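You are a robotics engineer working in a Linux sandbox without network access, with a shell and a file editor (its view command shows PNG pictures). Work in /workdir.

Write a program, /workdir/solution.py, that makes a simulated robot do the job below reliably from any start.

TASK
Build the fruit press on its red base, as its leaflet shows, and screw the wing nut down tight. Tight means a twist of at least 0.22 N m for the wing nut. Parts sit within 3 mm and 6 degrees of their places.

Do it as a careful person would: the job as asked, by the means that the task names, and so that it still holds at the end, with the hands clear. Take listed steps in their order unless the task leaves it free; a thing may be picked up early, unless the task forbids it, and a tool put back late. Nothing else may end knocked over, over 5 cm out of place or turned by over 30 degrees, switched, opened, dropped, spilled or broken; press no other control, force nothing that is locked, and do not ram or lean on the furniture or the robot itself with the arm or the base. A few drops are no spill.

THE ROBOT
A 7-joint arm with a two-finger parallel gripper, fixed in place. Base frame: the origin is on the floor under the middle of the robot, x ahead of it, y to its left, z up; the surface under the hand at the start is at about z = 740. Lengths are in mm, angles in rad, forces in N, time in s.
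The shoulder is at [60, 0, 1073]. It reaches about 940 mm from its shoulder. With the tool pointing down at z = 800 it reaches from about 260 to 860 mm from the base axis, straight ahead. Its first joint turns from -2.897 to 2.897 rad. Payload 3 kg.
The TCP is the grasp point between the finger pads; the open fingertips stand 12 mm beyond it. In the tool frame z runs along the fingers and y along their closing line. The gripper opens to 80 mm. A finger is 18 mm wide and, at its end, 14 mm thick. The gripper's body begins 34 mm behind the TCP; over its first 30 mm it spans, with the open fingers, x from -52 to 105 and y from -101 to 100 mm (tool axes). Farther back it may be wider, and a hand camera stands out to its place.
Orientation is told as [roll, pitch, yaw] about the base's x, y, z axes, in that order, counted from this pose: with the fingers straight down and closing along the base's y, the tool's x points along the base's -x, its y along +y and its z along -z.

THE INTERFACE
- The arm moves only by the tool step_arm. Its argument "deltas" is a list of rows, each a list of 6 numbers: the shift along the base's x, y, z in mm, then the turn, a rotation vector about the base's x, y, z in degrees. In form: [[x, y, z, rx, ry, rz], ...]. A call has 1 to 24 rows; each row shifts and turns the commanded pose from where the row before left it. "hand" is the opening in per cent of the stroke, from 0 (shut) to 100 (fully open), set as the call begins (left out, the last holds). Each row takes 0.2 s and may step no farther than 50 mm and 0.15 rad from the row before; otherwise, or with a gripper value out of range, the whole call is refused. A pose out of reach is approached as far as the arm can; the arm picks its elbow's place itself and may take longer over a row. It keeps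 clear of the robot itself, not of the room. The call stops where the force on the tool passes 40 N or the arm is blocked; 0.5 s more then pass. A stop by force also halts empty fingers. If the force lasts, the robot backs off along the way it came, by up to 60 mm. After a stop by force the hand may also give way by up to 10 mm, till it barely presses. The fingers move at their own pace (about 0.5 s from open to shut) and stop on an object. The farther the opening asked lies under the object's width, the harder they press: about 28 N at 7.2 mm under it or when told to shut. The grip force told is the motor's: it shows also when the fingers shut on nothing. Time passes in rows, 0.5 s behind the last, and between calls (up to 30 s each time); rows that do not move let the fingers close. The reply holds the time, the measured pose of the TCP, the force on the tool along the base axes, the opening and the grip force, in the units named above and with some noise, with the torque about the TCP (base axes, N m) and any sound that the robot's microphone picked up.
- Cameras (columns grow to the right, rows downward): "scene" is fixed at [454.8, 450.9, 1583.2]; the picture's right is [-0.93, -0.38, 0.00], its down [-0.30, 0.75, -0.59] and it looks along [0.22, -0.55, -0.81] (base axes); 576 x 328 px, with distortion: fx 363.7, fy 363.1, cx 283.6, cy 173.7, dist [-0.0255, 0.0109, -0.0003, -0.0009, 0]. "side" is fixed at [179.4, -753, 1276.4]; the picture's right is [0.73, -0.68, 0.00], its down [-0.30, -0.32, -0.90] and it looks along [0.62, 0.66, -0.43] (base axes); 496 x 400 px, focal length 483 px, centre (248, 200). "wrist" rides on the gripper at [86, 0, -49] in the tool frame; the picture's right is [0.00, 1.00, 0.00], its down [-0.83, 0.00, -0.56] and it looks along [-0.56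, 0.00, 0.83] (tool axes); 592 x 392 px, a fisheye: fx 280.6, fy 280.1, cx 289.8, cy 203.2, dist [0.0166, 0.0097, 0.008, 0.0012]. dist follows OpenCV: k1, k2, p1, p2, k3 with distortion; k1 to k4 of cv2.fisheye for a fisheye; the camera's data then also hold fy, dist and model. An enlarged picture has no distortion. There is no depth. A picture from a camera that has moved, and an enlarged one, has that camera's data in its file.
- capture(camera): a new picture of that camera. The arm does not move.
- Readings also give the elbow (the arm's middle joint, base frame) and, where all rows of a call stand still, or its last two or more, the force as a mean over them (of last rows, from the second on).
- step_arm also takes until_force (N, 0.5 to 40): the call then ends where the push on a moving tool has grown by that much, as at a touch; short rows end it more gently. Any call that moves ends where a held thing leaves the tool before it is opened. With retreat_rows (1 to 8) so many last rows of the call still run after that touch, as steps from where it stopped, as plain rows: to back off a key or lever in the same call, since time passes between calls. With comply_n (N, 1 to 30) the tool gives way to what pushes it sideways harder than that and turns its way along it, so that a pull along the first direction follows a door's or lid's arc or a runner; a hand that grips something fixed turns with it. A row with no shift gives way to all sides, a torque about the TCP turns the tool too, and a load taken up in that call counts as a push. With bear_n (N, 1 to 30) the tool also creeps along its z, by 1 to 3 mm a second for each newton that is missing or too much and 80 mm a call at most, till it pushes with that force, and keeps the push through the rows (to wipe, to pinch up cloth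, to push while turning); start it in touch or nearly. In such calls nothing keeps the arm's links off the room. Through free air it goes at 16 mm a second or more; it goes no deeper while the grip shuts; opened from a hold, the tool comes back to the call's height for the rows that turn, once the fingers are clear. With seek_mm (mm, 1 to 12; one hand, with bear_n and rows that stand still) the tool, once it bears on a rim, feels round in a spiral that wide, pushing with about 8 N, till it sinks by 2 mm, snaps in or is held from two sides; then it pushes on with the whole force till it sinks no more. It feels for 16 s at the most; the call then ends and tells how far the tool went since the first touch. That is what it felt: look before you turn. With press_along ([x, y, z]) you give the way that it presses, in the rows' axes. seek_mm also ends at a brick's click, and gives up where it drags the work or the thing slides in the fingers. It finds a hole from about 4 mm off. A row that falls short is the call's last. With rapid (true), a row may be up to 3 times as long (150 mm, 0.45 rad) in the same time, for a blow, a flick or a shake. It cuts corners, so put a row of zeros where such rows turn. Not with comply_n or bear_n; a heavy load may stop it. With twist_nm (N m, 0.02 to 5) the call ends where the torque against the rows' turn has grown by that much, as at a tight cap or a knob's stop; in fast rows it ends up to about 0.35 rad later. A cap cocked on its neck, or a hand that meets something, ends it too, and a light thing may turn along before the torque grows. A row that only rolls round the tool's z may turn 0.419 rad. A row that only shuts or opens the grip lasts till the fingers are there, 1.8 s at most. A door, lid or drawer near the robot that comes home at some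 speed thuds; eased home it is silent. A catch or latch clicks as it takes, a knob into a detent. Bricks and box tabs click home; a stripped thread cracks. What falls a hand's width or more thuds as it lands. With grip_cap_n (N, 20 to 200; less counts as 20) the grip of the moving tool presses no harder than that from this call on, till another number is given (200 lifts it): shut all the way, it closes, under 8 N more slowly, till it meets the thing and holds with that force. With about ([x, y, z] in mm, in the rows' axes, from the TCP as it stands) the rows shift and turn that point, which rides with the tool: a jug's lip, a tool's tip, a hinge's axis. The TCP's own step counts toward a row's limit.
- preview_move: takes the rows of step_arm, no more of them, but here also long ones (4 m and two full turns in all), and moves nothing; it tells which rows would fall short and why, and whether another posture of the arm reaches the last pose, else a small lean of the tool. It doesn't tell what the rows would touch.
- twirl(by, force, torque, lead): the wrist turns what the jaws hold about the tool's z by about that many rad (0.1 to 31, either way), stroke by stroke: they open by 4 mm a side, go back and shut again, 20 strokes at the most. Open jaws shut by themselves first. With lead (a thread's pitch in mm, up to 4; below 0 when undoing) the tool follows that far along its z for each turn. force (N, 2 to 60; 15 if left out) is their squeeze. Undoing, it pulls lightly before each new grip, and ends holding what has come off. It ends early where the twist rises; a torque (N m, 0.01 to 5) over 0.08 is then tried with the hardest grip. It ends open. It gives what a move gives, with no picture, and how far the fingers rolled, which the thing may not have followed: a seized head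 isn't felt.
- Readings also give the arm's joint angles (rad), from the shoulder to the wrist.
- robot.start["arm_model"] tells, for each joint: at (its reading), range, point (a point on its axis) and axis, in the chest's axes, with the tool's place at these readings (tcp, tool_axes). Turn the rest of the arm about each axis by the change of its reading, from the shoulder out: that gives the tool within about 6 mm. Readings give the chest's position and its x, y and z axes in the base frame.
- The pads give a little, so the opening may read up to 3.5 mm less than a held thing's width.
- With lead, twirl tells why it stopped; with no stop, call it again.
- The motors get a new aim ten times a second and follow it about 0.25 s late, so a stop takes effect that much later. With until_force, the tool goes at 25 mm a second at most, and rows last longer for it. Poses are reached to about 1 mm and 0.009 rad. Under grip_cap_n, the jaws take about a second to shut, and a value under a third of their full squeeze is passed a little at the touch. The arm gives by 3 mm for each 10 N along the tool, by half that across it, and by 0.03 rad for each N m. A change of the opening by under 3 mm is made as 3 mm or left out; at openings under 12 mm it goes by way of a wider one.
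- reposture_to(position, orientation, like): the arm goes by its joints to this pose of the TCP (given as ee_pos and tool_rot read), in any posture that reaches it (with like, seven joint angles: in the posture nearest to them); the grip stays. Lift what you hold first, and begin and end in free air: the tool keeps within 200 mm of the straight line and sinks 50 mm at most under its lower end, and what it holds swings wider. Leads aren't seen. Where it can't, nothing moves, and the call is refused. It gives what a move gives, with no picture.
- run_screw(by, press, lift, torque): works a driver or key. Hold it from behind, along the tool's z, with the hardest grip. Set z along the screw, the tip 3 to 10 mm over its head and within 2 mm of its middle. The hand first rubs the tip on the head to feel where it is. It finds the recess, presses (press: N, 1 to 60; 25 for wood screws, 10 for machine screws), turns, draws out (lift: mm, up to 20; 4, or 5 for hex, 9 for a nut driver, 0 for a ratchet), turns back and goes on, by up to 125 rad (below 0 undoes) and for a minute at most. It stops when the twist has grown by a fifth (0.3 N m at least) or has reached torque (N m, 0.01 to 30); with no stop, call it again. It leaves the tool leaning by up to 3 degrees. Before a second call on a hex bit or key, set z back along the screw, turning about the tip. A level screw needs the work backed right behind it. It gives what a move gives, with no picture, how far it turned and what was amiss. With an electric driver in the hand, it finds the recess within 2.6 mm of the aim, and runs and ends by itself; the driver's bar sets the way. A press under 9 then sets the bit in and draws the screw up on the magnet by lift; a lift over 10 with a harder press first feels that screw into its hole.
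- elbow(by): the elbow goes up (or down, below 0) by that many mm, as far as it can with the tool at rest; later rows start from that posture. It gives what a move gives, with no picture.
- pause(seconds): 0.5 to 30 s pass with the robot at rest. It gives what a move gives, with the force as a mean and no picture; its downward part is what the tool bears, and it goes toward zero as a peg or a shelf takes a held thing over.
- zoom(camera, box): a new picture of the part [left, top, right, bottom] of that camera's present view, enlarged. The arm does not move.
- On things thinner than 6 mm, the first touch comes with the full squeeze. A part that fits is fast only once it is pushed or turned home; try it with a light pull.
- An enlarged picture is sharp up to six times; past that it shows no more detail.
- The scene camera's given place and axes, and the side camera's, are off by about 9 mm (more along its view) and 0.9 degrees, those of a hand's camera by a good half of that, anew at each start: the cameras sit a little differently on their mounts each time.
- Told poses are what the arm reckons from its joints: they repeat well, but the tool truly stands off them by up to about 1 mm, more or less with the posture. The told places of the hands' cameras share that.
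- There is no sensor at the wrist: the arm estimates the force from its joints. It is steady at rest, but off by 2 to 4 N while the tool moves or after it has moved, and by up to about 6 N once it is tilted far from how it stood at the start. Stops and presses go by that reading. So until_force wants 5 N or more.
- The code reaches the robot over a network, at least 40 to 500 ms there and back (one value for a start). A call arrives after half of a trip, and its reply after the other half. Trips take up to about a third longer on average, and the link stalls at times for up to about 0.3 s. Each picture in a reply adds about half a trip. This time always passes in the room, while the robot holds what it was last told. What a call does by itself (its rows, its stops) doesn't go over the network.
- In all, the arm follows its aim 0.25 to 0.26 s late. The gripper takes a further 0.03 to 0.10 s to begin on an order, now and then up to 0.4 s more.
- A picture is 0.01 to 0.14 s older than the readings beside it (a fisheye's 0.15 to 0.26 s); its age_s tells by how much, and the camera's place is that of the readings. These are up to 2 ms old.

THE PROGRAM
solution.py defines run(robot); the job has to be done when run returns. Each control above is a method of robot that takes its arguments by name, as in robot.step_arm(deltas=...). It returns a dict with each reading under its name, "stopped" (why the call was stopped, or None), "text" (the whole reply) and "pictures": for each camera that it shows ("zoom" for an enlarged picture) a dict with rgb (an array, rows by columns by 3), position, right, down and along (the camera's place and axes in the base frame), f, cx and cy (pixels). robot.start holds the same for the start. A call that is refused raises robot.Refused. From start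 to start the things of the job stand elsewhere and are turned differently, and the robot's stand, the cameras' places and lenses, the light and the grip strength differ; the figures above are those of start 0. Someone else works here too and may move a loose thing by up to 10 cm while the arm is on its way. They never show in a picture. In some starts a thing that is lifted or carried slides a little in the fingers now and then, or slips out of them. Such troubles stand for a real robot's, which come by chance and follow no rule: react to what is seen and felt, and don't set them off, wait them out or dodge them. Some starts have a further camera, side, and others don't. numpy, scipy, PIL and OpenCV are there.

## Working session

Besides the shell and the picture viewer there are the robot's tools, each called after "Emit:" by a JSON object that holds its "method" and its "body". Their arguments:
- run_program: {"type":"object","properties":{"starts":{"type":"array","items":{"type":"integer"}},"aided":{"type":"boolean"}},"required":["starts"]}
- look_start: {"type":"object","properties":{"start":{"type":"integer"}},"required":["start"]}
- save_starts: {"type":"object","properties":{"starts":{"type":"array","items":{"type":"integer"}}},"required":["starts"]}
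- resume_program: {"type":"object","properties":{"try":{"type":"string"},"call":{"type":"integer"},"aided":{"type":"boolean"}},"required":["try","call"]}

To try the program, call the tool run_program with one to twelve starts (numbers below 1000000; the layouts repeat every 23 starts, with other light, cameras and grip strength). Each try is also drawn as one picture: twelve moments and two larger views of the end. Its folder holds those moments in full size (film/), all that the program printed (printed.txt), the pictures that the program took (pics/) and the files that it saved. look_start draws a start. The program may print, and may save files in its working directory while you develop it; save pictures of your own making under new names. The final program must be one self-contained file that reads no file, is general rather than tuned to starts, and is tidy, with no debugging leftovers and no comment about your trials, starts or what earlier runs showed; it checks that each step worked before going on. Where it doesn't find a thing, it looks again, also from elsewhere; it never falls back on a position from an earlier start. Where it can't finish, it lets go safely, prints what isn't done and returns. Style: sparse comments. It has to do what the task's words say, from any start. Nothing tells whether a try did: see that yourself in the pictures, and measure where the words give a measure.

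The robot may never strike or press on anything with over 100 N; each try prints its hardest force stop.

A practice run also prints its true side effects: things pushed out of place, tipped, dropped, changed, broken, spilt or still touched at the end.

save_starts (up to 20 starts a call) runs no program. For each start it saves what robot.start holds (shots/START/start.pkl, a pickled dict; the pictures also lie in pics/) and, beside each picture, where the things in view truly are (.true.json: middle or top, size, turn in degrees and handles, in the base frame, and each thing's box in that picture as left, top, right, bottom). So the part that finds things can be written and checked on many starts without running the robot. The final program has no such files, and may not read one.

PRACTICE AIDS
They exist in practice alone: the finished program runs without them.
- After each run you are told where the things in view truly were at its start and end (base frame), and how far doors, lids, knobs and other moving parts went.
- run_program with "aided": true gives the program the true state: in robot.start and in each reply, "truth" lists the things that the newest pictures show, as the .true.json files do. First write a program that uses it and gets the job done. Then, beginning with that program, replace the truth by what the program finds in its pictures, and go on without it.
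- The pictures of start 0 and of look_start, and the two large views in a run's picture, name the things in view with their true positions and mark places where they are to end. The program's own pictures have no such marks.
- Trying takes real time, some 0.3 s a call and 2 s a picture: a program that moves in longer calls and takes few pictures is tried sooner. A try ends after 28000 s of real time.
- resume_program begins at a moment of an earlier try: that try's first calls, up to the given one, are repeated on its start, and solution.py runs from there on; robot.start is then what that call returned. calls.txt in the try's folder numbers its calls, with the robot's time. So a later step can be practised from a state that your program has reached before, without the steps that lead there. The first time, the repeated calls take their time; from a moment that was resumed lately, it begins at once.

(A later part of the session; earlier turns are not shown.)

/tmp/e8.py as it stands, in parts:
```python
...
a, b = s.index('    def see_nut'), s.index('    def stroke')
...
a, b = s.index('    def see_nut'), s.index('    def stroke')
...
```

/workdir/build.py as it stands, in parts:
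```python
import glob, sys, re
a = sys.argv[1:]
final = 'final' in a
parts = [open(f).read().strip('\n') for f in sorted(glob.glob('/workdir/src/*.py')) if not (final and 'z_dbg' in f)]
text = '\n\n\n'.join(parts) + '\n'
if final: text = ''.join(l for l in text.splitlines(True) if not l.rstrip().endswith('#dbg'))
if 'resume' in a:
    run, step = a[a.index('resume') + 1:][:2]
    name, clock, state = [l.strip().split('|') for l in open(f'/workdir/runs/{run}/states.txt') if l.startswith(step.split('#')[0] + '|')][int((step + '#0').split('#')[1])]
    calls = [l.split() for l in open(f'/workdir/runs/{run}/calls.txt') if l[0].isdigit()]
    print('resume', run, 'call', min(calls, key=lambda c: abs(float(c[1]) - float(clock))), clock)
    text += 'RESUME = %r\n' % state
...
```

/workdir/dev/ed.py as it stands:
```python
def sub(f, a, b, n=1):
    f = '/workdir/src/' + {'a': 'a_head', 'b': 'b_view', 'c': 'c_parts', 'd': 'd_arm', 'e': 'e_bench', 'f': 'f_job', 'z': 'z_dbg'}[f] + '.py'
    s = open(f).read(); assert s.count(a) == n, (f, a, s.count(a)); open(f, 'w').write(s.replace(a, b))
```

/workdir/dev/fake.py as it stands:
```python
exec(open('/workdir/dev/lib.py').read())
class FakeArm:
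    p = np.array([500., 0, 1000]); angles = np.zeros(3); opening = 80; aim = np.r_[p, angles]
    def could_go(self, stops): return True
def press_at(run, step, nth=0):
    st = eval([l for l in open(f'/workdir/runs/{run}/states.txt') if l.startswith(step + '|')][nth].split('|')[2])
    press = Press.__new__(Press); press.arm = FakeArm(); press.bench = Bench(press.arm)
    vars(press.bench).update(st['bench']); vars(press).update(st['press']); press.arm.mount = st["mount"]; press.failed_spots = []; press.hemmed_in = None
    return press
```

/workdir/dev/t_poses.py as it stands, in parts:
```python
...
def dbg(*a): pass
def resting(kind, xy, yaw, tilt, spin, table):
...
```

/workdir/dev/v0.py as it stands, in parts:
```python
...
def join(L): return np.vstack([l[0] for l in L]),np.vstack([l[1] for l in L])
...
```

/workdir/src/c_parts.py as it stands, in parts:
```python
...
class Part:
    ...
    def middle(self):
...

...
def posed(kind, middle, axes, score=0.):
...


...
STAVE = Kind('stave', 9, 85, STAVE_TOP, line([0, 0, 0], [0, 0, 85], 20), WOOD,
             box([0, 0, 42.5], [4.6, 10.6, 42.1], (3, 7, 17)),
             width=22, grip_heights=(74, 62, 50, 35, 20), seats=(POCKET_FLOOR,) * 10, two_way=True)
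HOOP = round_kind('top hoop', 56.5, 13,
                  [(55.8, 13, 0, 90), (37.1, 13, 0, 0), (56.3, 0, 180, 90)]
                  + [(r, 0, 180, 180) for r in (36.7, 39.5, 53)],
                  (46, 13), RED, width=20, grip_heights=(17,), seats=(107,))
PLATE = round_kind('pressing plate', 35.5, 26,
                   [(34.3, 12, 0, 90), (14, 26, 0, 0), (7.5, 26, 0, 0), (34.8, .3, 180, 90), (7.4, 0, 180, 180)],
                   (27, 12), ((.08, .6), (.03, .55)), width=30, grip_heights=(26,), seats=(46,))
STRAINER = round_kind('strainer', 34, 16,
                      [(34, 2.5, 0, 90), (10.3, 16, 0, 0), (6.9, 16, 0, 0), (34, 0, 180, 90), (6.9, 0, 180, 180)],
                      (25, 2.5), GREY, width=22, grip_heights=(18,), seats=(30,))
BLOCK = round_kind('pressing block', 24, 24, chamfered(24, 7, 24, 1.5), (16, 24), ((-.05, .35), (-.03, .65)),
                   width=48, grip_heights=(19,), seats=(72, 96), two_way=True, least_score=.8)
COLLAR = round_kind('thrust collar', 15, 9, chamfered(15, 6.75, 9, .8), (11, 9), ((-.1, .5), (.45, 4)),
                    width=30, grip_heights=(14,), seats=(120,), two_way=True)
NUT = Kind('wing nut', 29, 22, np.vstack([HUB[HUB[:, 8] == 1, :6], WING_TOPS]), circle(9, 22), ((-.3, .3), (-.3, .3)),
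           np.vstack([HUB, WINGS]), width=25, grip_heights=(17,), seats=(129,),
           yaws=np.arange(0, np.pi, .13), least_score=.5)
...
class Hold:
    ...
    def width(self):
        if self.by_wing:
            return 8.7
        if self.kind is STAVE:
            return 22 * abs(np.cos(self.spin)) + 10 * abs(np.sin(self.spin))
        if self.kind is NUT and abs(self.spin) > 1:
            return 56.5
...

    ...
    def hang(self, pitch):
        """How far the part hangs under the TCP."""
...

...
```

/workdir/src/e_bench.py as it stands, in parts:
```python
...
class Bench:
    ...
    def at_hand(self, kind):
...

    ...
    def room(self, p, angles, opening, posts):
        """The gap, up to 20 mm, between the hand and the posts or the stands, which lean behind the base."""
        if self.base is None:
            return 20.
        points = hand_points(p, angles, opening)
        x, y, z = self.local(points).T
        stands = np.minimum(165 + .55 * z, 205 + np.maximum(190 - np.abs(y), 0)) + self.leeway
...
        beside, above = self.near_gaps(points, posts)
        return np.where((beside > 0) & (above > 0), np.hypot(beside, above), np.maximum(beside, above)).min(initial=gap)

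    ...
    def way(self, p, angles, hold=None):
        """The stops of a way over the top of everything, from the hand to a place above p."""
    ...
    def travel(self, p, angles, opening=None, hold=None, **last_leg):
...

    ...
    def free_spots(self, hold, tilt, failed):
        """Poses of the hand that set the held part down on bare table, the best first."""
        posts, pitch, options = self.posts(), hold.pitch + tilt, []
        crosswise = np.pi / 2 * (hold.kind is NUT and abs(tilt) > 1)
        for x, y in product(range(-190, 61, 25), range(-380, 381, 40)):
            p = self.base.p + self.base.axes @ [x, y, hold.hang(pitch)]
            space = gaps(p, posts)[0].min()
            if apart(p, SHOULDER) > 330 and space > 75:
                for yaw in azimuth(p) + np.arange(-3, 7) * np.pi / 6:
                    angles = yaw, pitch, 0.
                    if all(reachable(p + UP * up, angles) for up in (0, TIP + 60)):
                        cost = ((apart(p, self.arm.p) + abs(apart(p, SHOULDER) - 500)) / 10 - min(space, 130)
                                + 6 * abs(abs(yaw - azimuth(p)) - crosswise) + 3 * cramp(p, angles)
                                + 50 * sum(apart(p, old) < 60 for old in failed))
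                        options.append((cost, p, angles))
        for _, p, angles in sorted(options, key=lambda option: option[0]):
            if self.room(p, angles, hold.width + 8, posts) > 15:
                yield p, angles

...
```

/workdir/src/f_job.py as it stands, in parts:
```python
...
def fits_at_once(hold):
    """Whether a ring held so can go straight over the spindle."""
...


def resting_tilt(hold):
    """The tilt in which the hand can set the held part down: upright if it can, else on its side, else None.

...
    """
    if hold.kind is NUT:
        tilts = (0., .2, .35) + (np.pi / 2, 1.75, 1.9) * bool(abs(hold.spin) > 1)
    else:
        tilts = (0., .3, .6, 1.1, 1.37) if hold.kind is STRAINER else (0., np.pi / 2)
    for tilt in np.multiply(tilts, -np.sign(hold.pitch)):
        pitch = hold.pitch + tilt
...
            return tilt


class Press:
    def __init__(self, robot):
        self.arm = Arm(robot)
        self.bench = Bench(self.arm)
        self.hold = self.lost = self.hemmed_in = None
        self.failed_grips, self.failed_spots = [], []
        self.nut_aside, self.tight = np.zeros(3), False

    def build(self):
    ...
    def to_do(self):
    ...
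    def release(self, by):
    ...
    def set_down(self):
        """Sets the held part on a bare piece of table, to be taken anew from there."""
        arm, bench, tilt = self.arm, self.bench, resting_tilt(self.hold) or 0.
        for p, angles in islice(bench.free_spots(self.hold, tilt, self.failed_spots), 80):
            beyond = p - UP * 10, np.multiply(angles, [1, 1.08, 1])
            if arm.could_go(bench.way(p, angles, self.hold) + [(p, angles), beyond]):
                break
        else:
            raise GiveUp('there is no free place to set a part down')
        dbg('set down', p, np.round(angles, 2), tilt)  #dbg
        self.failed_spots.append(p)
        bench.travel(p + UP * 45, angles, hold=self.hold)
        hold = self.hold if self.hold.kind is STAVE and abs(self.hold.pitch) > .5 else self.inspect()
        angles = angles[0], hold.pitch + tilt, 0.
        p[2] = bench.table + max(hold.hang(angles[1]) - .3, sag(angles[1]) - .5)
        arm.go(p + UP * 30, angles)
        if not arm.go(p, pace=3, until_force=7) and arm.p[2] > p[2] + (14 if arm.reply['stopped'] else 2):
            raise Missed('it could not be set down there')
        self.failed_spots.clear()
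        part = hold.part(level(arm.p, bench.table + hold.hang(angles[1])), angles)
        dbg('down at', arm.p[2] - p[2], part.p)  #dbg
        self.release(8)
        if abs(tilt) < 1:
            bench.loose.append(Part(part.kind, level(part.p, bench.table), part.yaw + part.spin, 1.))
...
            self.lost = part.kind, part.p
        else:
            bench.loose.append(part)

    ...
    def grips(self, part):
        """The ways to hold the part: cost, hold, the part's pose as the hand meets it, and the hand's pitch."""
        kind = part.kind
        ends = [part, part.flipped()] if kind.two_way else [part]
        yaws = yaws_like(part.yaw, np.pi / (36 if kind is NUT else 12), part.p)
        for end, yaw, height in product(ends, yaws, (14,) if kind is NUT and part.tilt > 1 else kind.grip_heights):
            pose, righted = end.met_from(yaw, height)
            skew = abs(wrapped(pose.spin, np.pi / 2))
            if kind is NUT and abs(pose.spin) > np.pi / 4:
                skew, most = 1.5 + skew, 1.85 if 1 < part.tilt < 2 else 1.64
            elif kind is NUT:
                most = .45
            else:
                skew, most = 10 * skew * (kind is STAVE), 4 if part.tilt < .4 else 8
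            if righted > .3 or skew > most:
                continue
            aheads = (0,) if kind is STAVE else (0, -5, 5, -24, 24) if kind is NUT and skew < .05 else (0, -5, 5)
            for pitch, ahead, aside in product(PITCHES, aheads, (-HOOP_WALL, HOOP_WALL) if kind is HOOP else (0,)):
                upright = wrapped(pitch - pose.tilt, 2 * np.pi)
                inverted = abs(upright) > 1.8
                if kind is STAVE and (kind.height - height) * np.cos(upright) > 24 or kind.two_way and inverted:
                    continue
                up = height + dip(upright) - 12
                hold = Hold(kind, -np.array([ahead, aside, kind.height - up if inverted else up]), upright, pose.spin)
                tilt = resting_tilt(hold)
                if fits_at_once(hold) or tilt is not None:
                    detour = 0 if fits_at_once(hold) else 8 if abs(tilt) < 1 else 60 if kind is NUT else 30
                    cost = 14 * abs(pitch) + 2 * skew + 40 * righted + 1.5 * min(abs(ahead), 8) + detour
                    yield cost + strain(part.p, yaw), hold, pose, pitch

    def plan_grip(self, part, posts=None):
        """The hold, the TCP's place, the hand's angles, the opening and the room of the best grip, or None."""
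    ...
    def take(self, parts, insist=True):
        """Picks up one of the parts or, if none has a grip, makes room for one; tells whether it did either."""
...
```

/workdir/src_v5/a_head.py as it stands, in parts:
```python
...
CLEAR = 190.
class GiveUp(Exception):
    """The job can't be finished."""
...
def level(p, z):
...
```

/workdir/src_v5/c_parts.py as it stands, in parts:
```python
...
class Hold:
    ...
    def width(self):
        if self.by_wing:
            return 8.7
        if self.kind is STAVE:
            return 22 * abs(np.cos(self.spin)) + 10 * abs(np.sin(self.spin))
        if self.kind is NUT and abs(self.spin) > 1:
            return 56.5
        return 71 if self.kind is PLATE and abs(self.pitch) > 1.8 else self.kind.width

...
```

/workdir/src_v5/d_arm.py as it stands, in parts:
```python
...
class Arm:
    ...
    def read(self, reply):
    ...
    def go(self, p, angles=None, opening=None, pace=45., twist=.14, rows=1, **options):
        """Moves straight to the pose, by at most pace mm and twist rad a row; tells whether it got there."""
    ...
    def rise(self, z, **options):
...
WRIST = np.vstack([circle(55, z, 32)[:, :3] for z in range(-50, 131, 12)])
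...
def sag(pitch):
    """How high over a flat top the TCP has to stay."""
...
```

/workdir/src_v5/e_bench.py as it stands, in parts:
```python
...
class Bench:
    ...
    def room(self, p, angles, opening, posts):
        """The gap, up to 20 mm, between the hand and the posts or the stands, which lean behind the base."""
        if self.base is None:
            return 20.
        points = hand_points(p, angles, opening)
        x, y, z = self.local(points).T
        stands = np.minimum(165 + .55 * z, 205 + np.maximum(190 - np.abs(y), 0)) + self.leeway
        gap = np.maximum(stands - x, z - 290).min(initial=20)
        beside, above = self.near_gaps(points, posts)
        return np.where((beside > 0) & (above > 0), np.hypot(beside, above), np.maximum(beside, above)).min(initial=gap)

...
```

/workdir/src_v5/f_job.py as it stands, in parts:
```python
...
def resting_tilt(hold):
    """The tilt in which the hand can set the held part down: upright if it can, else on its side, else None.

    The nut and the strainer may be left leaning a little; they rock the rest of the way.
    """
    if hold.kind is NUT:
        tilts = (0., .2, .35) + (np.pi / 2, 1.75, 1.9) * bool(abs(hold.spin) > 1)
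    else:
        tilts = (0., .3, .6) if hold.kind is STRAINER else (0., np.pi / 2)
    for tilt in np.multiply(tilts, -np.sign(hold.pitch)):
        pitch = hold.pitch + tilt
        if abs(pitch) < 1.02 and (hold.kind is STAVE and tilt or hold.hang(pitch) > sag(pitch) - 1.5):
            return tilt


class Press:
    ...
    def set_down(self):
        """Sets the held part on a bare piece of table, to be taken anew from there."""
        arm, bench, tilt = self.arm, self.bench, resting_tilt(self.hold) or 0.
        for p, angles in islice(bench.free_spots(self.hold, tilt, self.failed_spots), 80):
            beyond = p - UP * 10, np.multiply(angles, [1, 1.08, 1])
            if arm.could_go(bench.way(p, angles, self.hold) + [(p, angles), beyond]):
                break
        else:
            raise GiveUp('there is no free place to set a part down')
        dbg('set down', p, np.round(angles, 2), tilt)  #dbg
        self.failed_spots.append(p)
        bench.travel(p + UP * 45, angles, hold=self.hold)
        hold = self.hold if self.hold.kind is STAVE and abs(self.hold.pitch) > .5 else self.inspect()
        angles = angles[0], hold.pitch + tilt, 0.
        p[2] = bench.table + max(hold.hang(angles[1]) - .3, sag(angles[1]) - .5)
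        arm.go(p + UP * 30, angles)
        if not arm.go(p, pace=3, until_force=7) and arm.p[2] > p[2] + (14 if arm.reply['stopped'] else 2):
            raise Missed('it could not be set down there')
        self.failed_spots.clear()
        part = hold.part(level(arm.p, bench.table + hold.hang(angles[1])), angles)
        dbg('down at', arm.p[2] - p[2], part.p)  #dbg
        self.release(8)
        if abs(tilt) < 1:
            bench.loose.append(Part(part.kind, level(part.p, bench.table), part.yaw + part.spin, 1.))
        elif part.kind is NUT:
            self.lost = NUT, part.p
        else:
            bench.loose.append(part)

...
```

```bash
cd /workdir && grep -v preview $(ls -d runs/* | tail -1)/log.txt | grep -v '] nut 1' | cut -c1-190
```

```text
[-1 0] grip wing nut 25.7 [ -5.   -0.  -15.4] 1.11 [432.92  65.49 756.22] [ 2.15 -0.45  0.  ] 72.5 20.0
[0 1306] set down [444.7   69.12 758.9 ] [0.18 0.76 0.  ] -0.35
[0 1306] down at 0.697745205596334 [445.68  69.8  742.77]
[0 1306] --- experiment over
[8 1381] examined wing nut [444.66  69.29 750.01] [([442.3, 69.0, 749.4], 0.03, 0.49), ([444.3, 68.5, 752.0], 0.17, 0.48), ([444.3, 69.2, 750.9], 3.05, 0.47)]
[16 1442] examined wing nut [444.39  69.15 750.01] [([442.8, 69.2, 750.0], 3.12, 0.6), ([442.6, 69.2, 748.9], 0.04, 0.53), ([442.7, 68.5, 752.3], 0.16, 0.48)]
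[21 1486] unwind [2.166, -0.337, -1.977, 2.314, -0.339, 1.072, 0.264]
[21 1486] repostured [ 464.7  -111.5  1138.4    -0.27    0.      0.  ] [-0.424, -0.438, 0.134, 2.34, 0.063, 1.237, -0.052]
[24 1508] examined wing nut [444.25  69.43 750.01] [([442.9, 69.2, 750.2], 3.11, 0.62), ([442.3, 69.3, 749.3], 0.05, 0.52), ([444.0, 69.4, 751.1], 3.07, 0.51)]
[32 1587] examined wing nut [445.95  68.78 750.01] [([443.0, 69.2, 750.1], 3.13, 0.62), ([442.8, 69.4, 748.4], 0.03, 0.49), ([443.3, 68.7, 752.0], 0.15, 0.48)]
[38 1641] unwind [1.374, 0.902, -2.023, 2.419, 0.766, 1.295, 0.866]
[38 1641] repostured [ 465.2  -111.8  1138.9    -0.27   -0.      0.  ] [-0.424, -0.438, 0.133, 2.34, 0.063, 1.234, -0.054]
[47 1722] unwind [1.229, 0.333, -2.218, 2.426, 0.398, 0.749, -0.284]
[47 1722] repostured [ 464.9  -111.2  1139.2    -0.27   -0.     -0.  ] [-0.415, -0.438, 0.127, 2.34, 0.056, 1.237, -0.051]
[52 1760] found wing nut [443.1   69.21 761.12] -3.0040780462867396 3.1318370388303727 1.5223970831160902 0.6193822715413456
[52 1760] grip wing nut 70.6 [-0.    0.   -5.31] 2.7 [443.05  69.2  755.81] [ 3.28 -0.45  0.  ] 72.5 11.42
[53 1777] last look wing nut [0.56 0.29] 0.86 0.73 0.0
[53 1777] set down [469.84 149.08 755.04] [-1.22  0.8   0.  ] -1.9
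[54 1806] held wing nut [ 1.41  0.   -0.45] -0.5 deg 0.79
[54 1806] down at 0.05887792598412034 [471.08 144.31 757.1 ]
[62 1862] examined wing nut [470.93 144.59 751.48] [([471.4, 145.6, 750.9], 1.58, 0.7), ([471.2, 145.3, 750.7], 1.47, 0.62), ([471.2, 145.8, 750.9], 1.55, 0.4)]
[62 1862] found wing nut [475.34 135.33 751.02] 1.936016354355967 1.5787785134215606 1.6096853369556112 0.7030974141197344
[62 1862] grip wing nut 25.5 [ -5.     0.   -15.27] 1.13 [469.87 149.62 755.9 ] [-1.21 -0.45  0.  ] 72.5 20.0
[63 1885] last look wing nut [ 0.84 -2.08] 0.65 0.59 0.0
[63 1885] set down [469.84 149.08 758.83] [0.35 0.78 0.  ] -0.35
[64 1908] held wing nut [ 1.04  0.   -0.56] 0.9 deg 0.94
[64 1908] down at 0.0025830295949162974 [471.5  149.33 742.77]
[64 1908] grip wing nut 0.6 [  0.   0. -17.] 0.0 [471.5  149.33 756.01] [-1.18  0.    0.  ] 41 20.0
[65 1924] last look wing nut [-1.08  0.06] 0.67 0.8 0.0
[66 1940] held wing nut [-0.08  0.   -0.14] 0.9 deg 0.74
[66 1940] release [ 609.9 -151.1  895.8] 22.4 of 32.5
[78 2195]   rest [0.08, 0.29, 0.49]
[78 2195]   rest [0.12, 0.22, 0.67]
```

```bash
cd /workdir && rm -rf src_v5 && cp -r src src_v5 && cat > /tmp/e5.py <<'EOF'
exec(open('/workdir/dev/ed.py').read())
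sub('f', '''    The nut and the strainer may be left leaning a little; they rock the rest of the way.
''', '''    The nut and the strainer may be left leaning; they rock or topple the rest of the way.
''')
sub('f', "tilts = (0., .3, .6) if hold.kind is STRAINER", "tilts = (0., .3, .6, 1.1, 1.37) if hold.kind is STRAINER")
sub('f', '''        pitch = hold.pitch + tilt
        if abs(pitch) < 1.02 and (hold.kind is STAVE and tilt or hold.hang(pitch) > sag(pitch) - 1.5):
''', '''        pitch = hold.pitch + tilt
        steepest, fall = (1.4, 13) if hold.kind is STRAINER and abs(tilt) > 1.2 else (1.02, 1.5)
        if abs(pitch) < steepest and (hold.kind is STAVE and tilt or hold.hang(pitch) > sag(pitch) - fall):
''')
sub('f', '''        elif part.kind is NUT:
            self.lost = NUT, part.p
''', '''        elif part.kind in (NUT, STRAINER):
            self.lost = part.kind, part.p
''')
sub('c', "return 71 if self.kind is PLATE and abs(self.pitch) > 1.8 else self.kind.width", "return 2 * self.kind.radius if self.kind in (PLATE, STRAINER) and abs(self.pitch) > 1.8 else self.kind.width")
sub('e', "gap = np.maximum(stands - x, z - 290).min(initial=20)", "gap = min(np.maximum(stands - x, z - 290).min(), z[-len(WRIST):].min(), 20)")
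EOF
python3 /tmp/e5.py && python3 dev/t_poses.py strainer 'pressing plate' && cat > dev/x_flip.py <<'EOF'


def experiment(press):
    arm, bench = press.arm, press.bench
    part = bench.at_hand(STRAINER)[0]
    grips = Press.grips
    Press.grips = lambda self, part: [g for g in grips(self, part) if abs(g[3] - .8) < .01]
    press.take([part])
    Press.grips = grips
    p, angles = next(bench.free_spots(replace(press.hold, pitch=-.45), 0, []))
    bench.travel(level(p, bench.table + 120), angles, hold=press.hold)
    arm.go(level(p, bench.table + sag(-.9) - 2), (angles[0], -.9, 0))
    press.release(14)
    press.lost = STRAINER, p
    dbg('--- experiment over', p, angles)
    step = Press.next_step

    def next_step(self):
        if self.bench.placed:
            raise GiveUp('enough')
        step(self)
    Press.next_step = next_step
EOF
python3 build.py resume 046_start49 'strainer#0' dev/x_flip.py
```

```text
strainer 3.14 0 2.7/-1.4 2.7/-1.4 2.7/-1.4 2.7/-1.4 2.7/-1.4 2.7/-1.4 2.7/-1.4 2.7/-1.4 2.7/-1.4 2.7/-1.4 2.7/-1.4 2.7/-1.4
pressing plate 3.14 0 -2.2/1.6 -2.2/1.6 -2.2/1.6 -2.2/1.6 -2.2/1.6 -2.2/1.6 -2.2/1.6 -2.2/1.6 -2.2/1.6 -2.2/1.6 -2.2/1.6 -2.2/1.6
pressing plate 1.57 0 1.0/-0.0 1.0/-0.0 1.6/-1.6 1.0/-0.0 -1.6/1.6 1.6/-1.6 1.6/-1.6 1.0/-0.0 -1.6/1.6 -2.0/1.6 1.6/-1.6 -2.0/1.6
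resume 046_start49 call ['82', '92.0', 's', 'step_arm'] 92.0
1814 lines
```

Emit:
{"method": "resume_program", "body": {"try": "046_start49", "call": 82}}

```text
start 49: the program ran to its end; ended at 238 s after 93 calls; force stops 0; side effects: none; picture: runs/049_start49/film.png
truly, at the start (base frame, mm): oak stave middle [733.0, 220.0, 788.0], turned 159.0 degrees; oak stave middle [719.0, 185.0, 788.0], turned 159.0 degrees; oak stave middle [706.0, 149.0, 788.0], turned 159.0 degrees; oak stave middle [692.0, 114.0, 788.0], turned 159.0 degrees; oak stave middle [678.0, 78.0, 788.0], turned 159.0 degrees; oak stave middle [776.0, 204.0, 788.0], turned 159.0 degrees; oak stave middle [762.0, 168.0, 788.0], turned 159.0 degrees; oak stave middle [749.0, 133.0, 788.0], turned 159.0 degrees; oak stave middle [735.0, 97.0, 788.0], turned 159.0 degrees; oak stave middle [721.0, 62.0, 788.0], turned 159.0 degrees; strainer plate middle [572.0, -151.0, 748.0], turned -153.0 degrees; pressing plate middle [569.0, -324.0, 753.0], turned -99.0 degrees; pressing block middle [809.0, -204.0, 752.0], turned -65.0 degrees; pressing block middle [782.0, -304.0, 752.0], turned -103.0 degrees; thrust collar middle [797.0, -415.0, 744.0], turned -9.0 degrees; top hoop middle [531.0, -6.0, 746.0], turned -42.0 degrees
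truly, at the end (base frame, mm): oak stave middle [733.0, 220.0, 788.0], turned 159.0 degrees; oak stave middle [719.0, 185.0, 788.0], turned 159.0 degrees; oak stave middle [706.0, 149.0, 788.0], turned 159.0 degrees; oak stave middle [692.0, 114.0, 788.0], turned 159.0 degrees; oak stave middle [678.0, 78.0, 788.0], turned 159.0 degrees; oak stave middle [776.0, 204.0, 788.0], turned 159.0 degrees; oak stave middle [762.0, 168.0, 788.0], turned 159.0 degrees; oak stave middle [749.0, 133.0, 788.0], turned 159.0 degrees; oak stave middle [735.0, 97.0, 788.0], turned 159.0 degrees; oak stave middle [721.0, 62.0, 788.0], turned 159.0 degrees; strainer plate middle [710.0, -100.0, 778.0], turned 4.0 degrees; pressing plate middle [569.0, -324.0, 753.0], turned -99.0 degrees; pressing block middle [809.0, -204.0, 752.0], turned -65.0 degrees; pressing block middle [782.0, -304.0, 752.0], turned -103.0 degrees; thrust collar middle [797.0, -415.0, 744.0], turned -9.0 degrees; top hoop middle [531.0, -4.0, 746.0], turned -42.0 degrees
Stopped: enough. Not done: stave 1, stave 2, stave 3, stave 4, stave 5, stave 6, stave 7, stave 8, stave 9, stave 10, pressing plate, top hoop, pressing block 1, pressing block 2, thrust collar, wing nut, tightening the wing nut
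```

```bash
cd /workdir && grep -v preview $(ls -d runs/* | tail -1)/log.txt | cut -c1-190 | head -50
```

```text
[-1 0] grip strainer 11.8 [  0.     0.   -20.82] 0.8 [ 571.78 -150.66  761.09] [-1.69  0.8   0.  ] 38 14.24
[0 101] last look strainer [-0.03  0.65] 0.72 0.78 0.0
[0 101] --- experiment over [ 519.82 -160.07  760.6 ] (np.float64(1.2357947411252992), -0.45, 0.0)
[5 169] unwind [2.124, -0.656, -2.211, 1.862, -0.506, 1.274, 0.346]
[5 169] repostured [ 475.3   -63.9  1140.4    -0.15    0.      0.  ] [-0.192, -0.433, 0.035, 2.334, 0.014, 1.241, -0.016]
[8 190] examined strainer [ 555.08 -102.19  748.28] [([554.7, -102.6, 748.6], 0.0, 0.82), ([554.7, -102.6, 748.6], 0.0, 0.81), ([554.7, -102.6, 748.5], 0.0, 0.8)]
[8 190] found strainer [ 554.62 -102.65  740.28] -1.5630511783954049 0.0 0.0 0.8172273147072862
[8 190] grip pressing block 1.5 [  0.   0. -19.] 0.0 [ 807.63 -206.33  759.28] [2.36 0.   0.  ] 64 8.52
[8 190] grip strainer 0.0 [  0.   0. -18.] 0.0 [ 554.62 -102.65  758.28] [-0.25  0.    0.  ] 38 9.5
[9 209] last look strainer [0.26 0.04] 0.88 0.84 0.0
[10 221] held strainer [-0.13  0.    0.19] 0.3 deg 0.86
[10 221] release [709.  -99.7 869.1] 51.2 of 50.8
[11 235] seat strainer 0.72
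[11 235] Traceback (most recent call last):
  File "solution.py", line 1746, in run
    press.build()
    ~~~~~~~~~~~^^
  File "solution.py", line 1178, in build
    self.next_step()
    ~~~~~~~~~~~~~~^^
  File "solution.py", line 1812, in next_step
    raise GiveUp('enough')
<run_path>.GiveUp: enough
```

```bash
cd /workdir && python3 - <<'EOF'
s = open('dev/x_flip.py').read()
s = s.replace("arm.go(level(p, bench.table + sag(-.9) - 2), (angles[0], -.9, 0))", "arm.go(level(p, bench.table + sag(-1.5) + 0), (angles[0], -1.5, 0))\n    dbg(arm.p, arm.angles)").replace("press.release(14)", "press.release(58)").replace("bench.table + 120), angles", "bench.table + 150), angles")
open('dev/x_flip.py', 'w').write(s)
EOF
python3 build.py resume 046_start49 'strainer#0' dev/x_flip.py
```

```text
resume 046_start49 call ['82', '92.0', 's', 'step_arm'] 92.0
1815 lines
```

Emit:
{"method": "resume_program", "body": {"try": "046_start49", "call": 82}}

```text
start 49: the program ran to its end; ended at 397 s after 218 calls; force stops 0; side effects: none; picture: runs/050_start49/film.png
truly, at the start (base frame, mm): oak stave middle [733.0, 220.0, 788.0], turned 159.0 degrees; oak stave middle [719.0, 185.0, 788.0], turned 159.0 degrees; oak stave middle [706.0, 149.0, 788.0], turned 159.0 degrees; oak stave middle [692.0, 114.0, 788.0], turned 159.0 degrees; oak stave middle [678.0, 78.0, 788.0], turned 159.0 degrees; oak stave middle [776.0, 204.0, 788.0], turned 159.0 degrees; oak stave middle [762.0, 168.0, 788.0], turned 159.0 degrees; oak stave middle [749.0, 133.0, 788.0], turned 159.0 degrees; oak stave middle [735.0, 97.0, 788.0], turned 159.0 degrees; oak stave middle [721.0, 62.0, 788.0], turned 159.0 degrees; strainer plate middle [572.0, -151.0, 748.0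], turned -153.0 degrees; pressing plate middle [569.0, -324.0, 753.0], turned -99.0 degrees; pressing block middle [809.0, -204.0, 752.0], turned -65.0 degrees; pressing block middle [782.0, -304.0, 752.0], turned -103.0 degrees; thrust collar middle [797.0, -415.0, 744.0], turned -9.0 degrees; top hoop middle [531.0, -6.0, 746.0], turned -42.0 degrees
truly, at the end (base frame, mm): oak stave middle [733.0, 220.0, 788.0], turned 159.0 degrees; oak stave middle [719.0, 185.0, 788.0], turned 159.0 degrees; oak stave middle [706.0, 149.0, 788.0], turned 159.0 degrees; oak stave middle [692.0, 114.0, 788.0], turned 159.0 degrees; oak stave middle [678.0, 78.0, 788.0], turned 159.0 degrees; oak stave middle [776.0, 204.0, 788.0], turned 159.0 degrees; oak stave middle [762.0, 168.0, 788.0], turned 159.0 degrees; oak stave middle [749.0, 133.0, 788.0], turned 159.0 degrees; oak stave middle [735.0, 97.0, 788.0], turned 159.0 degrees; oak stave middle [721.0, 62.0, 788.0], turned 159.0 degrees; strainer plate middle [710.0, -100.0, 778.0], turned 8.0 degrees; pressing plate middle [569.0, -324.0, 753.0], turned -99.0 degrees; pressing block middle [809.0, -204.0, 752.0], turned -65.0 degrees; pressing block middle [782.0, -304.0, 752.0], turned -103.0 degrees; thrust collar middle [797.0, -415.0, 744.0], turned -9.0 degrees; top hoop middle [531.0, -5.0, 746.0], turned -42.0 degrees
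strainer: it is not where it was seen; trying again
Stopped: enough. Not done: stave 1, stave 2, stave 3, stave 4, stave 5, stave 6, stave 7, stave 8, stave 9, stave 10, pressing plate, top hoop, pressing block 1, pressing block 2, thrust collar, wing nut, tightening the wing nut
```

```bash
cd /workdir && grep -v preview $(ls -d runs/* | tail -1)/log.txt | cut -c1-190 | head -50
```

```text
[-1 0] grip strainer 11.8 [  0.     0.   -20.82] 0.8 [ 571.78 -150.66  761.09] [-1.69  0.8   0.  ] 38 14.24
[0 101] last look strainer [-0.12  0.23] 0.75 0.85 0.0
[0 101] [ 519.9 -160.7  852.3] [ 1.25 -1.5  -0.01]
[0 101]   ! 123.6 [ 519.7 -160.8  852.1] ['heard: thud']
[0 101] --- experiment over [ 519.82 -160.07  761.1 ] (np.float64(1.2357947411252992), -0.45, 0.0)
[8 189] examined strainer [456.74 -92.67 748.28] [([457.8, -94.1, 747.1], 3.14, 0.79), ([457.8, -94.1, 747.2], 3.13, 0.79), ([458.0, -94.1, 746.7], 3.12, 0.75)]
[8 189] found strainer [457.77 -94.11 755.13] -0.7153575359107576 3.138333440925701 1.1405164356639288 0.7912505609443254
[8 189] grip pressing block 1.5 [  0.   0. -19.] 0.0 [ 807.63 -206.33  759.28] [2.36 0.   0.  ] 64 8.52
[8 189] grip strainer 44.6 [-5.    0.    4.72] 2.69 [456.87 -99.02 759.87] [ 1.38 -0.45  0.  ] 80 20.0
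[9 204] last look strainer [0.08 1.25] 0.73 0.63 0.0
[9 204] set down [ 519.92 -480.07  777.33] [-2.38  1.32  0.  ] -1.37
[10 229] held strainer [-0.12  0.   -0.57] 0.3 deg 0.85
[10 229] down at -0.27634617804790196 [ 523.58 -477.27  773.58]
[10 229] unwind [1.332, -1.14, -2.14, 1.543, 0.422, 1.215, 1.126]
[10 229] repostured [ 475.4   -63.8  1140.3    -0.15   -0.     -0.  ] [-0.188, -0.435, 0.031, 2.339, 0.012, 1.236, -0.012]
[18 293] examined strainer [ 516.86 -493.83  748.28] [([516.9, -493.4, 748.2], 0.0, 0.82), ([516.9, -493.4, 748.2], 0.0, 0.82), ([516.8, -493.5, 747.9], 0.03, 0.75)]
[18 293] found strainer [ 516.85 -493.39  740.28] 0.20384070174898739 0.0 0.0 0.8216963330414235
[18 293] grip pressing block 1.5 [  0.   0. -19.] 0.0 [ 807.63 -206.33  759.28] [2.36 0.   0.  ] 64 8.52
[18 293] grip strainer 0.1 [  0.   0. -18.] 0.0 [ 516.85 -493.39  758.28] [-1.11  0.    0.  ] 38 20.0
[19 308] last look strainer [ 3.77 -3.02] 0.03 0.05 0.0
[19 308] MISSED strainer it is not where it was seen
[27 351] examined strainer [ 456.11 -514.34  748.28] [([456.1, -514.2, 748.2], 0.0, 0.83), ([456.1, -514.2, 748.2], 0.0, 0.83), ([456.1, -514.2, 748.3], 0.01, 0.82)]
[27 351] found strainer [ 456.03 -514.23  740.28] -5.421894539743375 0.0 0.0 0.8300750830016688
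[27 351] grip pressing block 1.5 [  0.   0. -19.] 0.0 [ 807.63 -206.33  759.28] [2.36 0.   0.  ] 64 8.52
[27 351] grip strainer 0.2 [  0.   0. -18.] 0.0 [ 456.03 -514.23  758.28] [-1.23  0.    0.  ] 38 20.0
[28 367] last look strainer [-0.14  0.02] 0.86 0.91 0.0
[29 381] held strainer [-0.12  0.    0.16] 0.1 deg 0.86
[29 381] release [710.4 -99.7 869.9] 50.7 of 51.2
[30 395] seat strainer 0.73
[30 395] Traceback (most recent call last):
  File "solution.py", line 1746, in run
    press.build()
    ~~~~~~~~~~~^^
  File "solution.py", line 1178, in build
    self.next_step()
    ~~~~~~~~~~~~~~^^
  File "solution.py", line 1813, in next_step
    raise GiveUp('enough')
<run_path>.GiveUp: enough
```

```bash
cd /workdir && cat > dev/t_chain.py <<'EOF'
exec(open('/workdir/dev/t_poses.py').read().split("if __name__")[0])
CASES = [(NUT, np.pi, 0), (NUT, np.pi / 2, 1.57), (PLATE, np.pi, 0), (PLATE, np.pi / 2, 0), (BLOCK, np.pi / 2, 0), (COLLAR, np.pi / 2, 0), (HOOP, np.pi, 0), (HOOP, np.pi / 2, 0), (STAVE, np.pi / 2, 0), (STAVE, np.pi / 2, np.pi / 2)]
for kind, tilt, spin in CASES:
    if len(sys.argv) > 1 and kind.name not in sys.argv[1:]: continue
    out = []
    for (run, xy), yaw in product([('046_start47', (441, 53)), ('046_start49', (560, -350))], (0, 1.6, 3.1)):
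        press = press_at(run, 'wing nut', 0); b = press.bench; b.leeway = 0
        part = resting(kind, xy, yaw, tilt, spin, b.table); txt = ''
        for n in range(5):
            b.loose = [part]
            g = press.plan_grip(part)
            if not g: txt += '-'; break
            hold = g[0]; t = resting_tilt(hold)
            if fits_at_once(hold) or abs(t) < 1: txt += '!'; break
            b.loose = []; press.arm.p = g[1]
            p, angles = next(b.free_spots(hold, t, []))
            part = hold.part(p, angles); txt += 's'
            part = resting(kind, part.middle[:2], part.yaw, np.sign(part.tilt) * np.pi / 2, part.spin, b.table)
            part = posed(kind, part.middle, part.axes)
        out.append(txt)
    print(kind.name, round(tilt, 2), round(spin, 2), ' '.join(out), flush=True)
EOF
timeout 550 python3 dev/t_chain.py
```

```text
wing nut 3.14 0 s! s! s! s! s! s!
wing nut 1.57 1.57 ! ! s! ! ! !
pressing plate 3.14 0 s! s! s! s! s! s!
pressing plate 1.57 0 ! ! sssss s! ! sssss
pressing block 1.57 0 sssss sssss sssss sssss sssss sssss
thrust collar 1.57 0 sssss sssss sssss sssss sssss sssss
top hoop 3.14 0 s! s! s! s! s! s!
top hoop 1.57 0 ! ! sssss sssss sssss sssss
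stave 1.57 0 ! ! ! ! ! !
stave 1.57 1.57 ! ! ! ! ! !
```

```bash
cd /workdir && cat > /tmp/e6.py <<'EOF'
exec(open('/workdir/dev/ed.py').read())
s = open('/workdir/src/f_job.py').read()
old = s[s.index('def resting_tilt'):s.index('class Press:')]
sub('f', old, '''def resting_tilt(hold):
    """The tilt in which the hand can set the held part down: upright if it can, else on its side, else None.

    A ring may be left leaning; it rocks the rest of the way. The thin strainer has no side to stand on.
    """
    kind = hold.kind
    if kind is NUT:
        steep = (np.pi / 2, 1.75, 1.9) if abs(hold.spin) > 1 else ()
    else:
        steep = (.6, 1.1, 1.37) if kind is STRAINER else (np.pi / 2,)
    for tilt in -np.sign(hold.pitch) * np.r_[0 if kind is STAVE else (0, .2, .35), steep]:
        pitch = hold.pitch + tilt
        steepest, fall = (1.4, 13) if kind is STRAINER and abs(tilt) > 1.2 else (1.02, 1.5)
        if abs(pitch) < steepest and (kind is STAVE and tilt or hold.hang(pitch) > sag(pitch) - fall):
            return tilt


''')
sub('f', "8 if abs(tilt) < 1 else 60 if kind is NUT else 30", "8 if abs(tilt) < 1 else 30 if kind is STAVE else 60")
sub('e', "(hold.kind is NUT and abs(tilt) > 1)", "(hold.kind is not STAVE and abs(tilt) > 1)")
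EOF
python3 /tmp/e6.py && timeout 550 python3 dev/t_chain.py
```

```text
wing nut 3.14 0 s! s! s! s! s! s!
wing nut 1.57 1.57 ! ! s! ! ! !
pressing plate 3.14 0 s! s! s! s! s! s!
pressing plate 1.57 0 ! ! s! ! ! !
pressing block 1.57 0 ! ! ! ! ! !
thrust collar 1.57 0 ! ! ! ! ! !
top hoop 3.14 0 s! s! s! s! s! s!
top hoop 1.57 0 ! ! ! ! ! !
stave 1.57 0 ! ! ! ! ! !
stave 1.57 1.57 ! ! ! ! ! !
```

```bash
cd /workdir && cat > dev/x_sab.py <<'EOF'


def experiment(press):
    arm, bench = press.arm, press.bench
    todo = {'pressing plate': (PLATE, -1.5), 'pressing block 1': (BLOCK, -.62)}
    step, grips = Press.next_step, Press.grips

    def next_step(self):
        task = self.to_do()[0]
        if task == 'pressing block 2':
            raise GiveUp('enough')
        if task in todo and not self.hold and not self.lost:
            kind, pitch = todo.pop(task)
            arm.rise(bench.table + CLEAR)
            Press.grips = lambda self, part: [g for g in grips(self, part) if abs(g[3] - .8) < .01]
            self.take(bench.at_hand(kind))
            Press.grips = grips
            p, angles = next(bench.free_spots(replace(self.hold, pitch=-.45), 0, []))
            bench.travel(level(p, bench.table + 150), angles, hold=self.hold)
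            arm.go(level(p, bench.table + max(sag(pitch) - 3, self.hold.hang(pitch) + .5)), (angles[0], pitch, 0))
            self.release(58)
            self.lost = kind, p
            dbg('--- upset', kind.name, p, angles)
        step(self)
    Press.next_step = next_step
EOF
python3 build.py resume 046_start49 'pressing plate#0' dev/x_sab.py
```

```text
resume 046_start49 call ['405', '468.2', 's', 'step_arm'] 468.2
1818 lines
```

Emit:
{"method": "resume_program", "body": {"try": "046_start49", "call": 405}}

```text
start 49: the program ran to its end; ended at 791 s after 211 calls; force stops 0; side effects: none; picture: runs/051_start49/film.png
truly, at the start (base frame, mm): oak stave middle [733.0, 220.0, 788.0], turned 159.0 degrees; oak stave middle [719.0, 185.0, 788.0], turned 159.0 degrees; oak stave middle [706.0, 149.0, 788.0], turned 159.0 degrees; oak stave middle [692.0, 114.0, 788.0], turned 159.0 degrees; oak stave middle [678.0, 78.0, 788.0], turned 159.0 degrees; oak stave middle [776.0, 204.0, 788.0], turned 159.0 degrees; oak stave middle [762.0, 168.0, 788.0], turned 159.0 degrees; oak stave middle [749.0, 133.0, 788.0], turned 159.0 degrees; oak stave middle [735.0, 97.0, 788.0], turned 159.0 degrees; oak stave middle [721.0, 62.0, 788.0], turned 159.0 degrees; strainer plate middle [572.0, -151.0, 748.0], turned -153.0 degrees; pressing plate middle [569.0, -324.0, 753.0], turned -99.0 degrees; pressing block middle [809.0, -204.0, 752.0], turned -65.0 degrees; pressing block middle [782.0, -304.0, 752.0], turned -103.0 degrees; thrust collar middle [797.0, -415.0, 744.0], turned -9.0 degrees; top hoop middle [531.0, -6.0, 746.0], turned -42.0 degrees
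truly, at the end (base frame, mm): oak stave middle [756.0, -100.0, 812.0], turned 0.0 degrees; oak stave middle [724.0, -144.0, 812.0], turned -72.0 degrees; oak stave middle [673.0, -73.0, 812.0], turned 144.0 degrees; oak stave middle [747.0, -127.0, 812.0], turned -36.0 degrees; oak stave middle [696.0, -56.0, 812.0], turned 108.0 degrees; oak stave middle [724.0, -56.0, 812.0], turned 72.0 degrees; oak stave middle [673.0, -127.0, 812.0], turned -144.0 degrees; oak stave middle [747.0, -73.0, 812.0], turned -144.0 degrees; oak stave middle [696.0, -144.0, 812.0], turned -108.0 degrees; oak stave middle [664.0, -100.0, 812.0], turned -180.0 degrees; strainer plate middle [710.0, -101.0, 778.0], turned -140.0 degrees; pressing plate middle [710.0, -100.0, 799.0], turned -122.0 degrees; pressing block middle [711.0, -100.0, 824.0], turned -138.0 degrees; pressing block middle [591.0, -285.0, 764.0], turned 2.0 degrees; thrust collar middle [797.0, -415.0, 744.0], turned -9.0 degrees; top hoop middle [710.0, -101.0, 853.0], turned -51.0 degrees
Stopped: enough. Not done: pressing block 2, thrust collar, wing nut, tightening the wing nut
```

```bash
cd /workdir && grep -v preview $(ls -d runs/* | tail -1)/log.txt | cut -c1-190 | head -70
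```

```text
[-1 0] grip pressing plate 11.2 [  0.     0.   -28.82] 0.8 [ 569.48 -323.91  769.09] [-0.52  0.8   0.  ] 46 20.0
[0 478] last look pressing plate [-0.84  0.13] 0.72 0.88 0.0
[0 478] --- upset pressing plate [ 569.87 -320.06  769.4 ] (np.float64(-1.6077517797312066), -0.45, 0.0)
[0 478] unwind [0.997, 1.614, -1.339, 2.231, -0.024, 0.367, 1.813]
[0 478] repostured [ 475.1   -63.4  1140.     -0.15    0.     -0.  ] [-0.188, -0.433, 0.033, 2.337, 0.012, 1.239, -0.012]
[8 560] examined pressing plate [ 547.38 -418.18  753.28] [([546.5, -418.4, 753.8], 0.0, 0.78), ([546.4, -418.4, 753.8], 0.0, 0.78), ([547.1, -417.6, 752.6], 3.09, 0.39)]
[8 560] found pressing plate [ 546.46 -418.45  740.28] -0.0007453450743566403 0.0 0.0 0.7835608001215468
[8 560] grip pressing plate 0.0 [  0.   0. -26.] 0.0 [ 546.46 -418.45  766.28] [-0.79  0.    0.  ] 46 20.0
[9 579] last look pressing plate [-0.37  0.24] 0.76 0.88 0.0
[10 593] held pressing plate [0.23 0.   0.1 ] 0.6 deg 0.90
[10 593] release [ 709.8 -100.   868.6] 59.9 of 59.0
[11 607] seat pressing plate 0.56
[11 607] grip top hoop 0.0 [  0.   46.5 -17. ] 0.0 [530.97 -52.66 757.28] [0. 0. 0.] 36 20.0
[12 612] last look top hoop [-0.08  0.08] 0.83 0.84 0.0
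[13 625] held top hoop [ 0.53  0.   -0.17] 0.4 deg 0.79
[13 625] release [ 703.  -146.   870.6] 0.4 of 0.5
[14 637] seat top hoop 0.98
[14 637] grip pressing block 11.9 [  0.     0.   -21.82] 0.8 [ 779.67 -302.66  762.09] [-2.14  0.8   0.  ] 64 20.0
[15 647] last look pressing block [ 1.85 -1.33] 0.59 0.54 0.0
[15 647] --- upset pressing block [ 594.86 -280.05  762.2 ] (np.float64(-1.529542981152646), -0.45, 0.0)
[19 686] unwind [1.25, -0.829, -1.559, 1.888, -0.806, 1.332, -0.901]
[19 686] repostured [ 475.6   -63.8  1140.2    -0.15    0.      0.  ] [-0.187, -0.431, 0.03, 2.334, 0.016, 1.241, -0.014]
[23 733] examined pressing block [ 749.14 -224.86  752.28] [([747.9, -225.6, 752.5], 0.0, 0.76), ([747.8, -225.6, 752.6], 0.0, 0.75), ([747.8, -225.6, 752.6], 0.0, 0.74)]
[23 733] found pressing block [ 747.85 -225.6   740.28] 0.11792534799735543 0.0 0.0 0.7576046181105844
[23 733] grip pressing block 2.6 [  0.   0. -19.] 0.0 [ 747.85 -225.6   759.28] [1.17 0.   0.  ] 56 7.96
[24 762] last look pressing block [0.53 0.13] 0.76 0.63 0.0
[25 776] held pressing block [-1.15  0.    0.8 ] 0.1 deg 0.98
[25 776] release [ 710.9 -100.5  874.8] 46.0 of 47.3
[26 789] seat pressing block 0.79
[26 789] Traceback (most recent call last):
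  File "solution.py", line 1747, in run
    press.build()
    ~~~~~~~~~~~^^
  File "solution.py", line 1179, in build
    self.next_step()
    ~~~~~~~~~~~~~~^^
  File "solution.py", line 1804, in next_step
    raise GiveUp('enough')
<run_path>.GiveUp: enough
```

```bash
cd /workdir && python3 build.py resume 051_start49 'pressing block 2#0'
```

```text
resume 051_start49 call ['615', '790.4', 's', 'step_arm'] 790.4
1793 lines
```

Emit:
{"method": "resume_program", "body": {"try": "051_start49", "call": 615}}

```text
start 49: the program ran to its end; ended at 1839 s after 618 calls; force stops 0; side effects: none; picture: runs/052_start49/film.png
truly, at the start (base frame, mm): oak stave middle [733.0, 220.0, 788.0], turned 159.0 degrees; oak stave middle [719.0, 185.0, 788.0], turned 159.0 degrees; oak stave middle [706.0, 149.0, 788.0], turned 159.0 degrees; oak stave middle [692.0, 114.0, 788.0], turned 159.0 degrees; oak stave middle [678.0, 78.0, 788.0], turned 159.0 degrees; oak stave middle [776.0, 204.0, 788.0], turned 159.0 degrees; oak stave middle [762.0, 168.0, 788.0], turned 159.0 degrees; oak stave middle [749.0, 133.0, 788.0], turned 159.0 degrees; oak stave middle [735.0, 97.0, 788.0], turned 159.0 degrees; oak stave middle [721.0, 62.0, 788.0], turned 159.0 degrees; strainer plate middle [572.0, -151.0, 748.0], turned -153.0 degrees; pressing plate middle [569.0, -324.0, 753.0], turned -99.0 degrees; pressing block middle [809.0, -204.0, 752.0], turned -65.0 degrees; pressing block middle [782.0, -304.0, 752.0], turned -103.0 degrees; thrust collar middle [797.0, -415.0, 744.0], turned -9.0 degrees; top hoop middle [531.0, -6.0, 746.0], turned -42.0 degrees
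truly, at the end (base frame, mm): oak stave middle [756.0, -100.0, 812.0], turned 0.0 degrees; oak stave middle [724.0, -144.0, 812.0], turned -72.0 degrees; oak stave middle [673.0, -73.0, 812.0], turned 144.0 degrees; oak stave middle [747.0, -127.0, 812.0], turned -36.0 degrees; oak stave middle [696.0, -56.0, 812.0], turned 108.0 degrees; oak stave middle [724.0, -56.0, 812.0], turned 72.0 degrees; oak stave middle [673.0, -127.0, 812.0], turned -144.0 degrees; oak stave middle [747.0, -73.0, 812.0], turned -144.0 degrees; oak stave middle [696.0, -144.0, 812.0], turned -108.0 degrees; oak stave middle [664.0, -100.0, 812.0], turned -180.0 degrees; strainer plate middle [710.0, -101.0, 778.0], turned -140.0 degrees; pressing plate middle [710.0, -100.0, 799.0], turned -123.0 degrees; pressing block middle [711.0, -100.0, 824.0], turned -138.0 degrees; pressing block middle [710.0, -100.0, 848.0], turned -1.0 degrees; thrust collar middle [710.0, -100.0, 864.0], turned -138.0 degrees; top hoop middle [710.0, -101.0, 853.0], turned -51.0 degrees
pressing block 2: it is not where it was seen; trying again
The press is built and its wing nut is tight.
```

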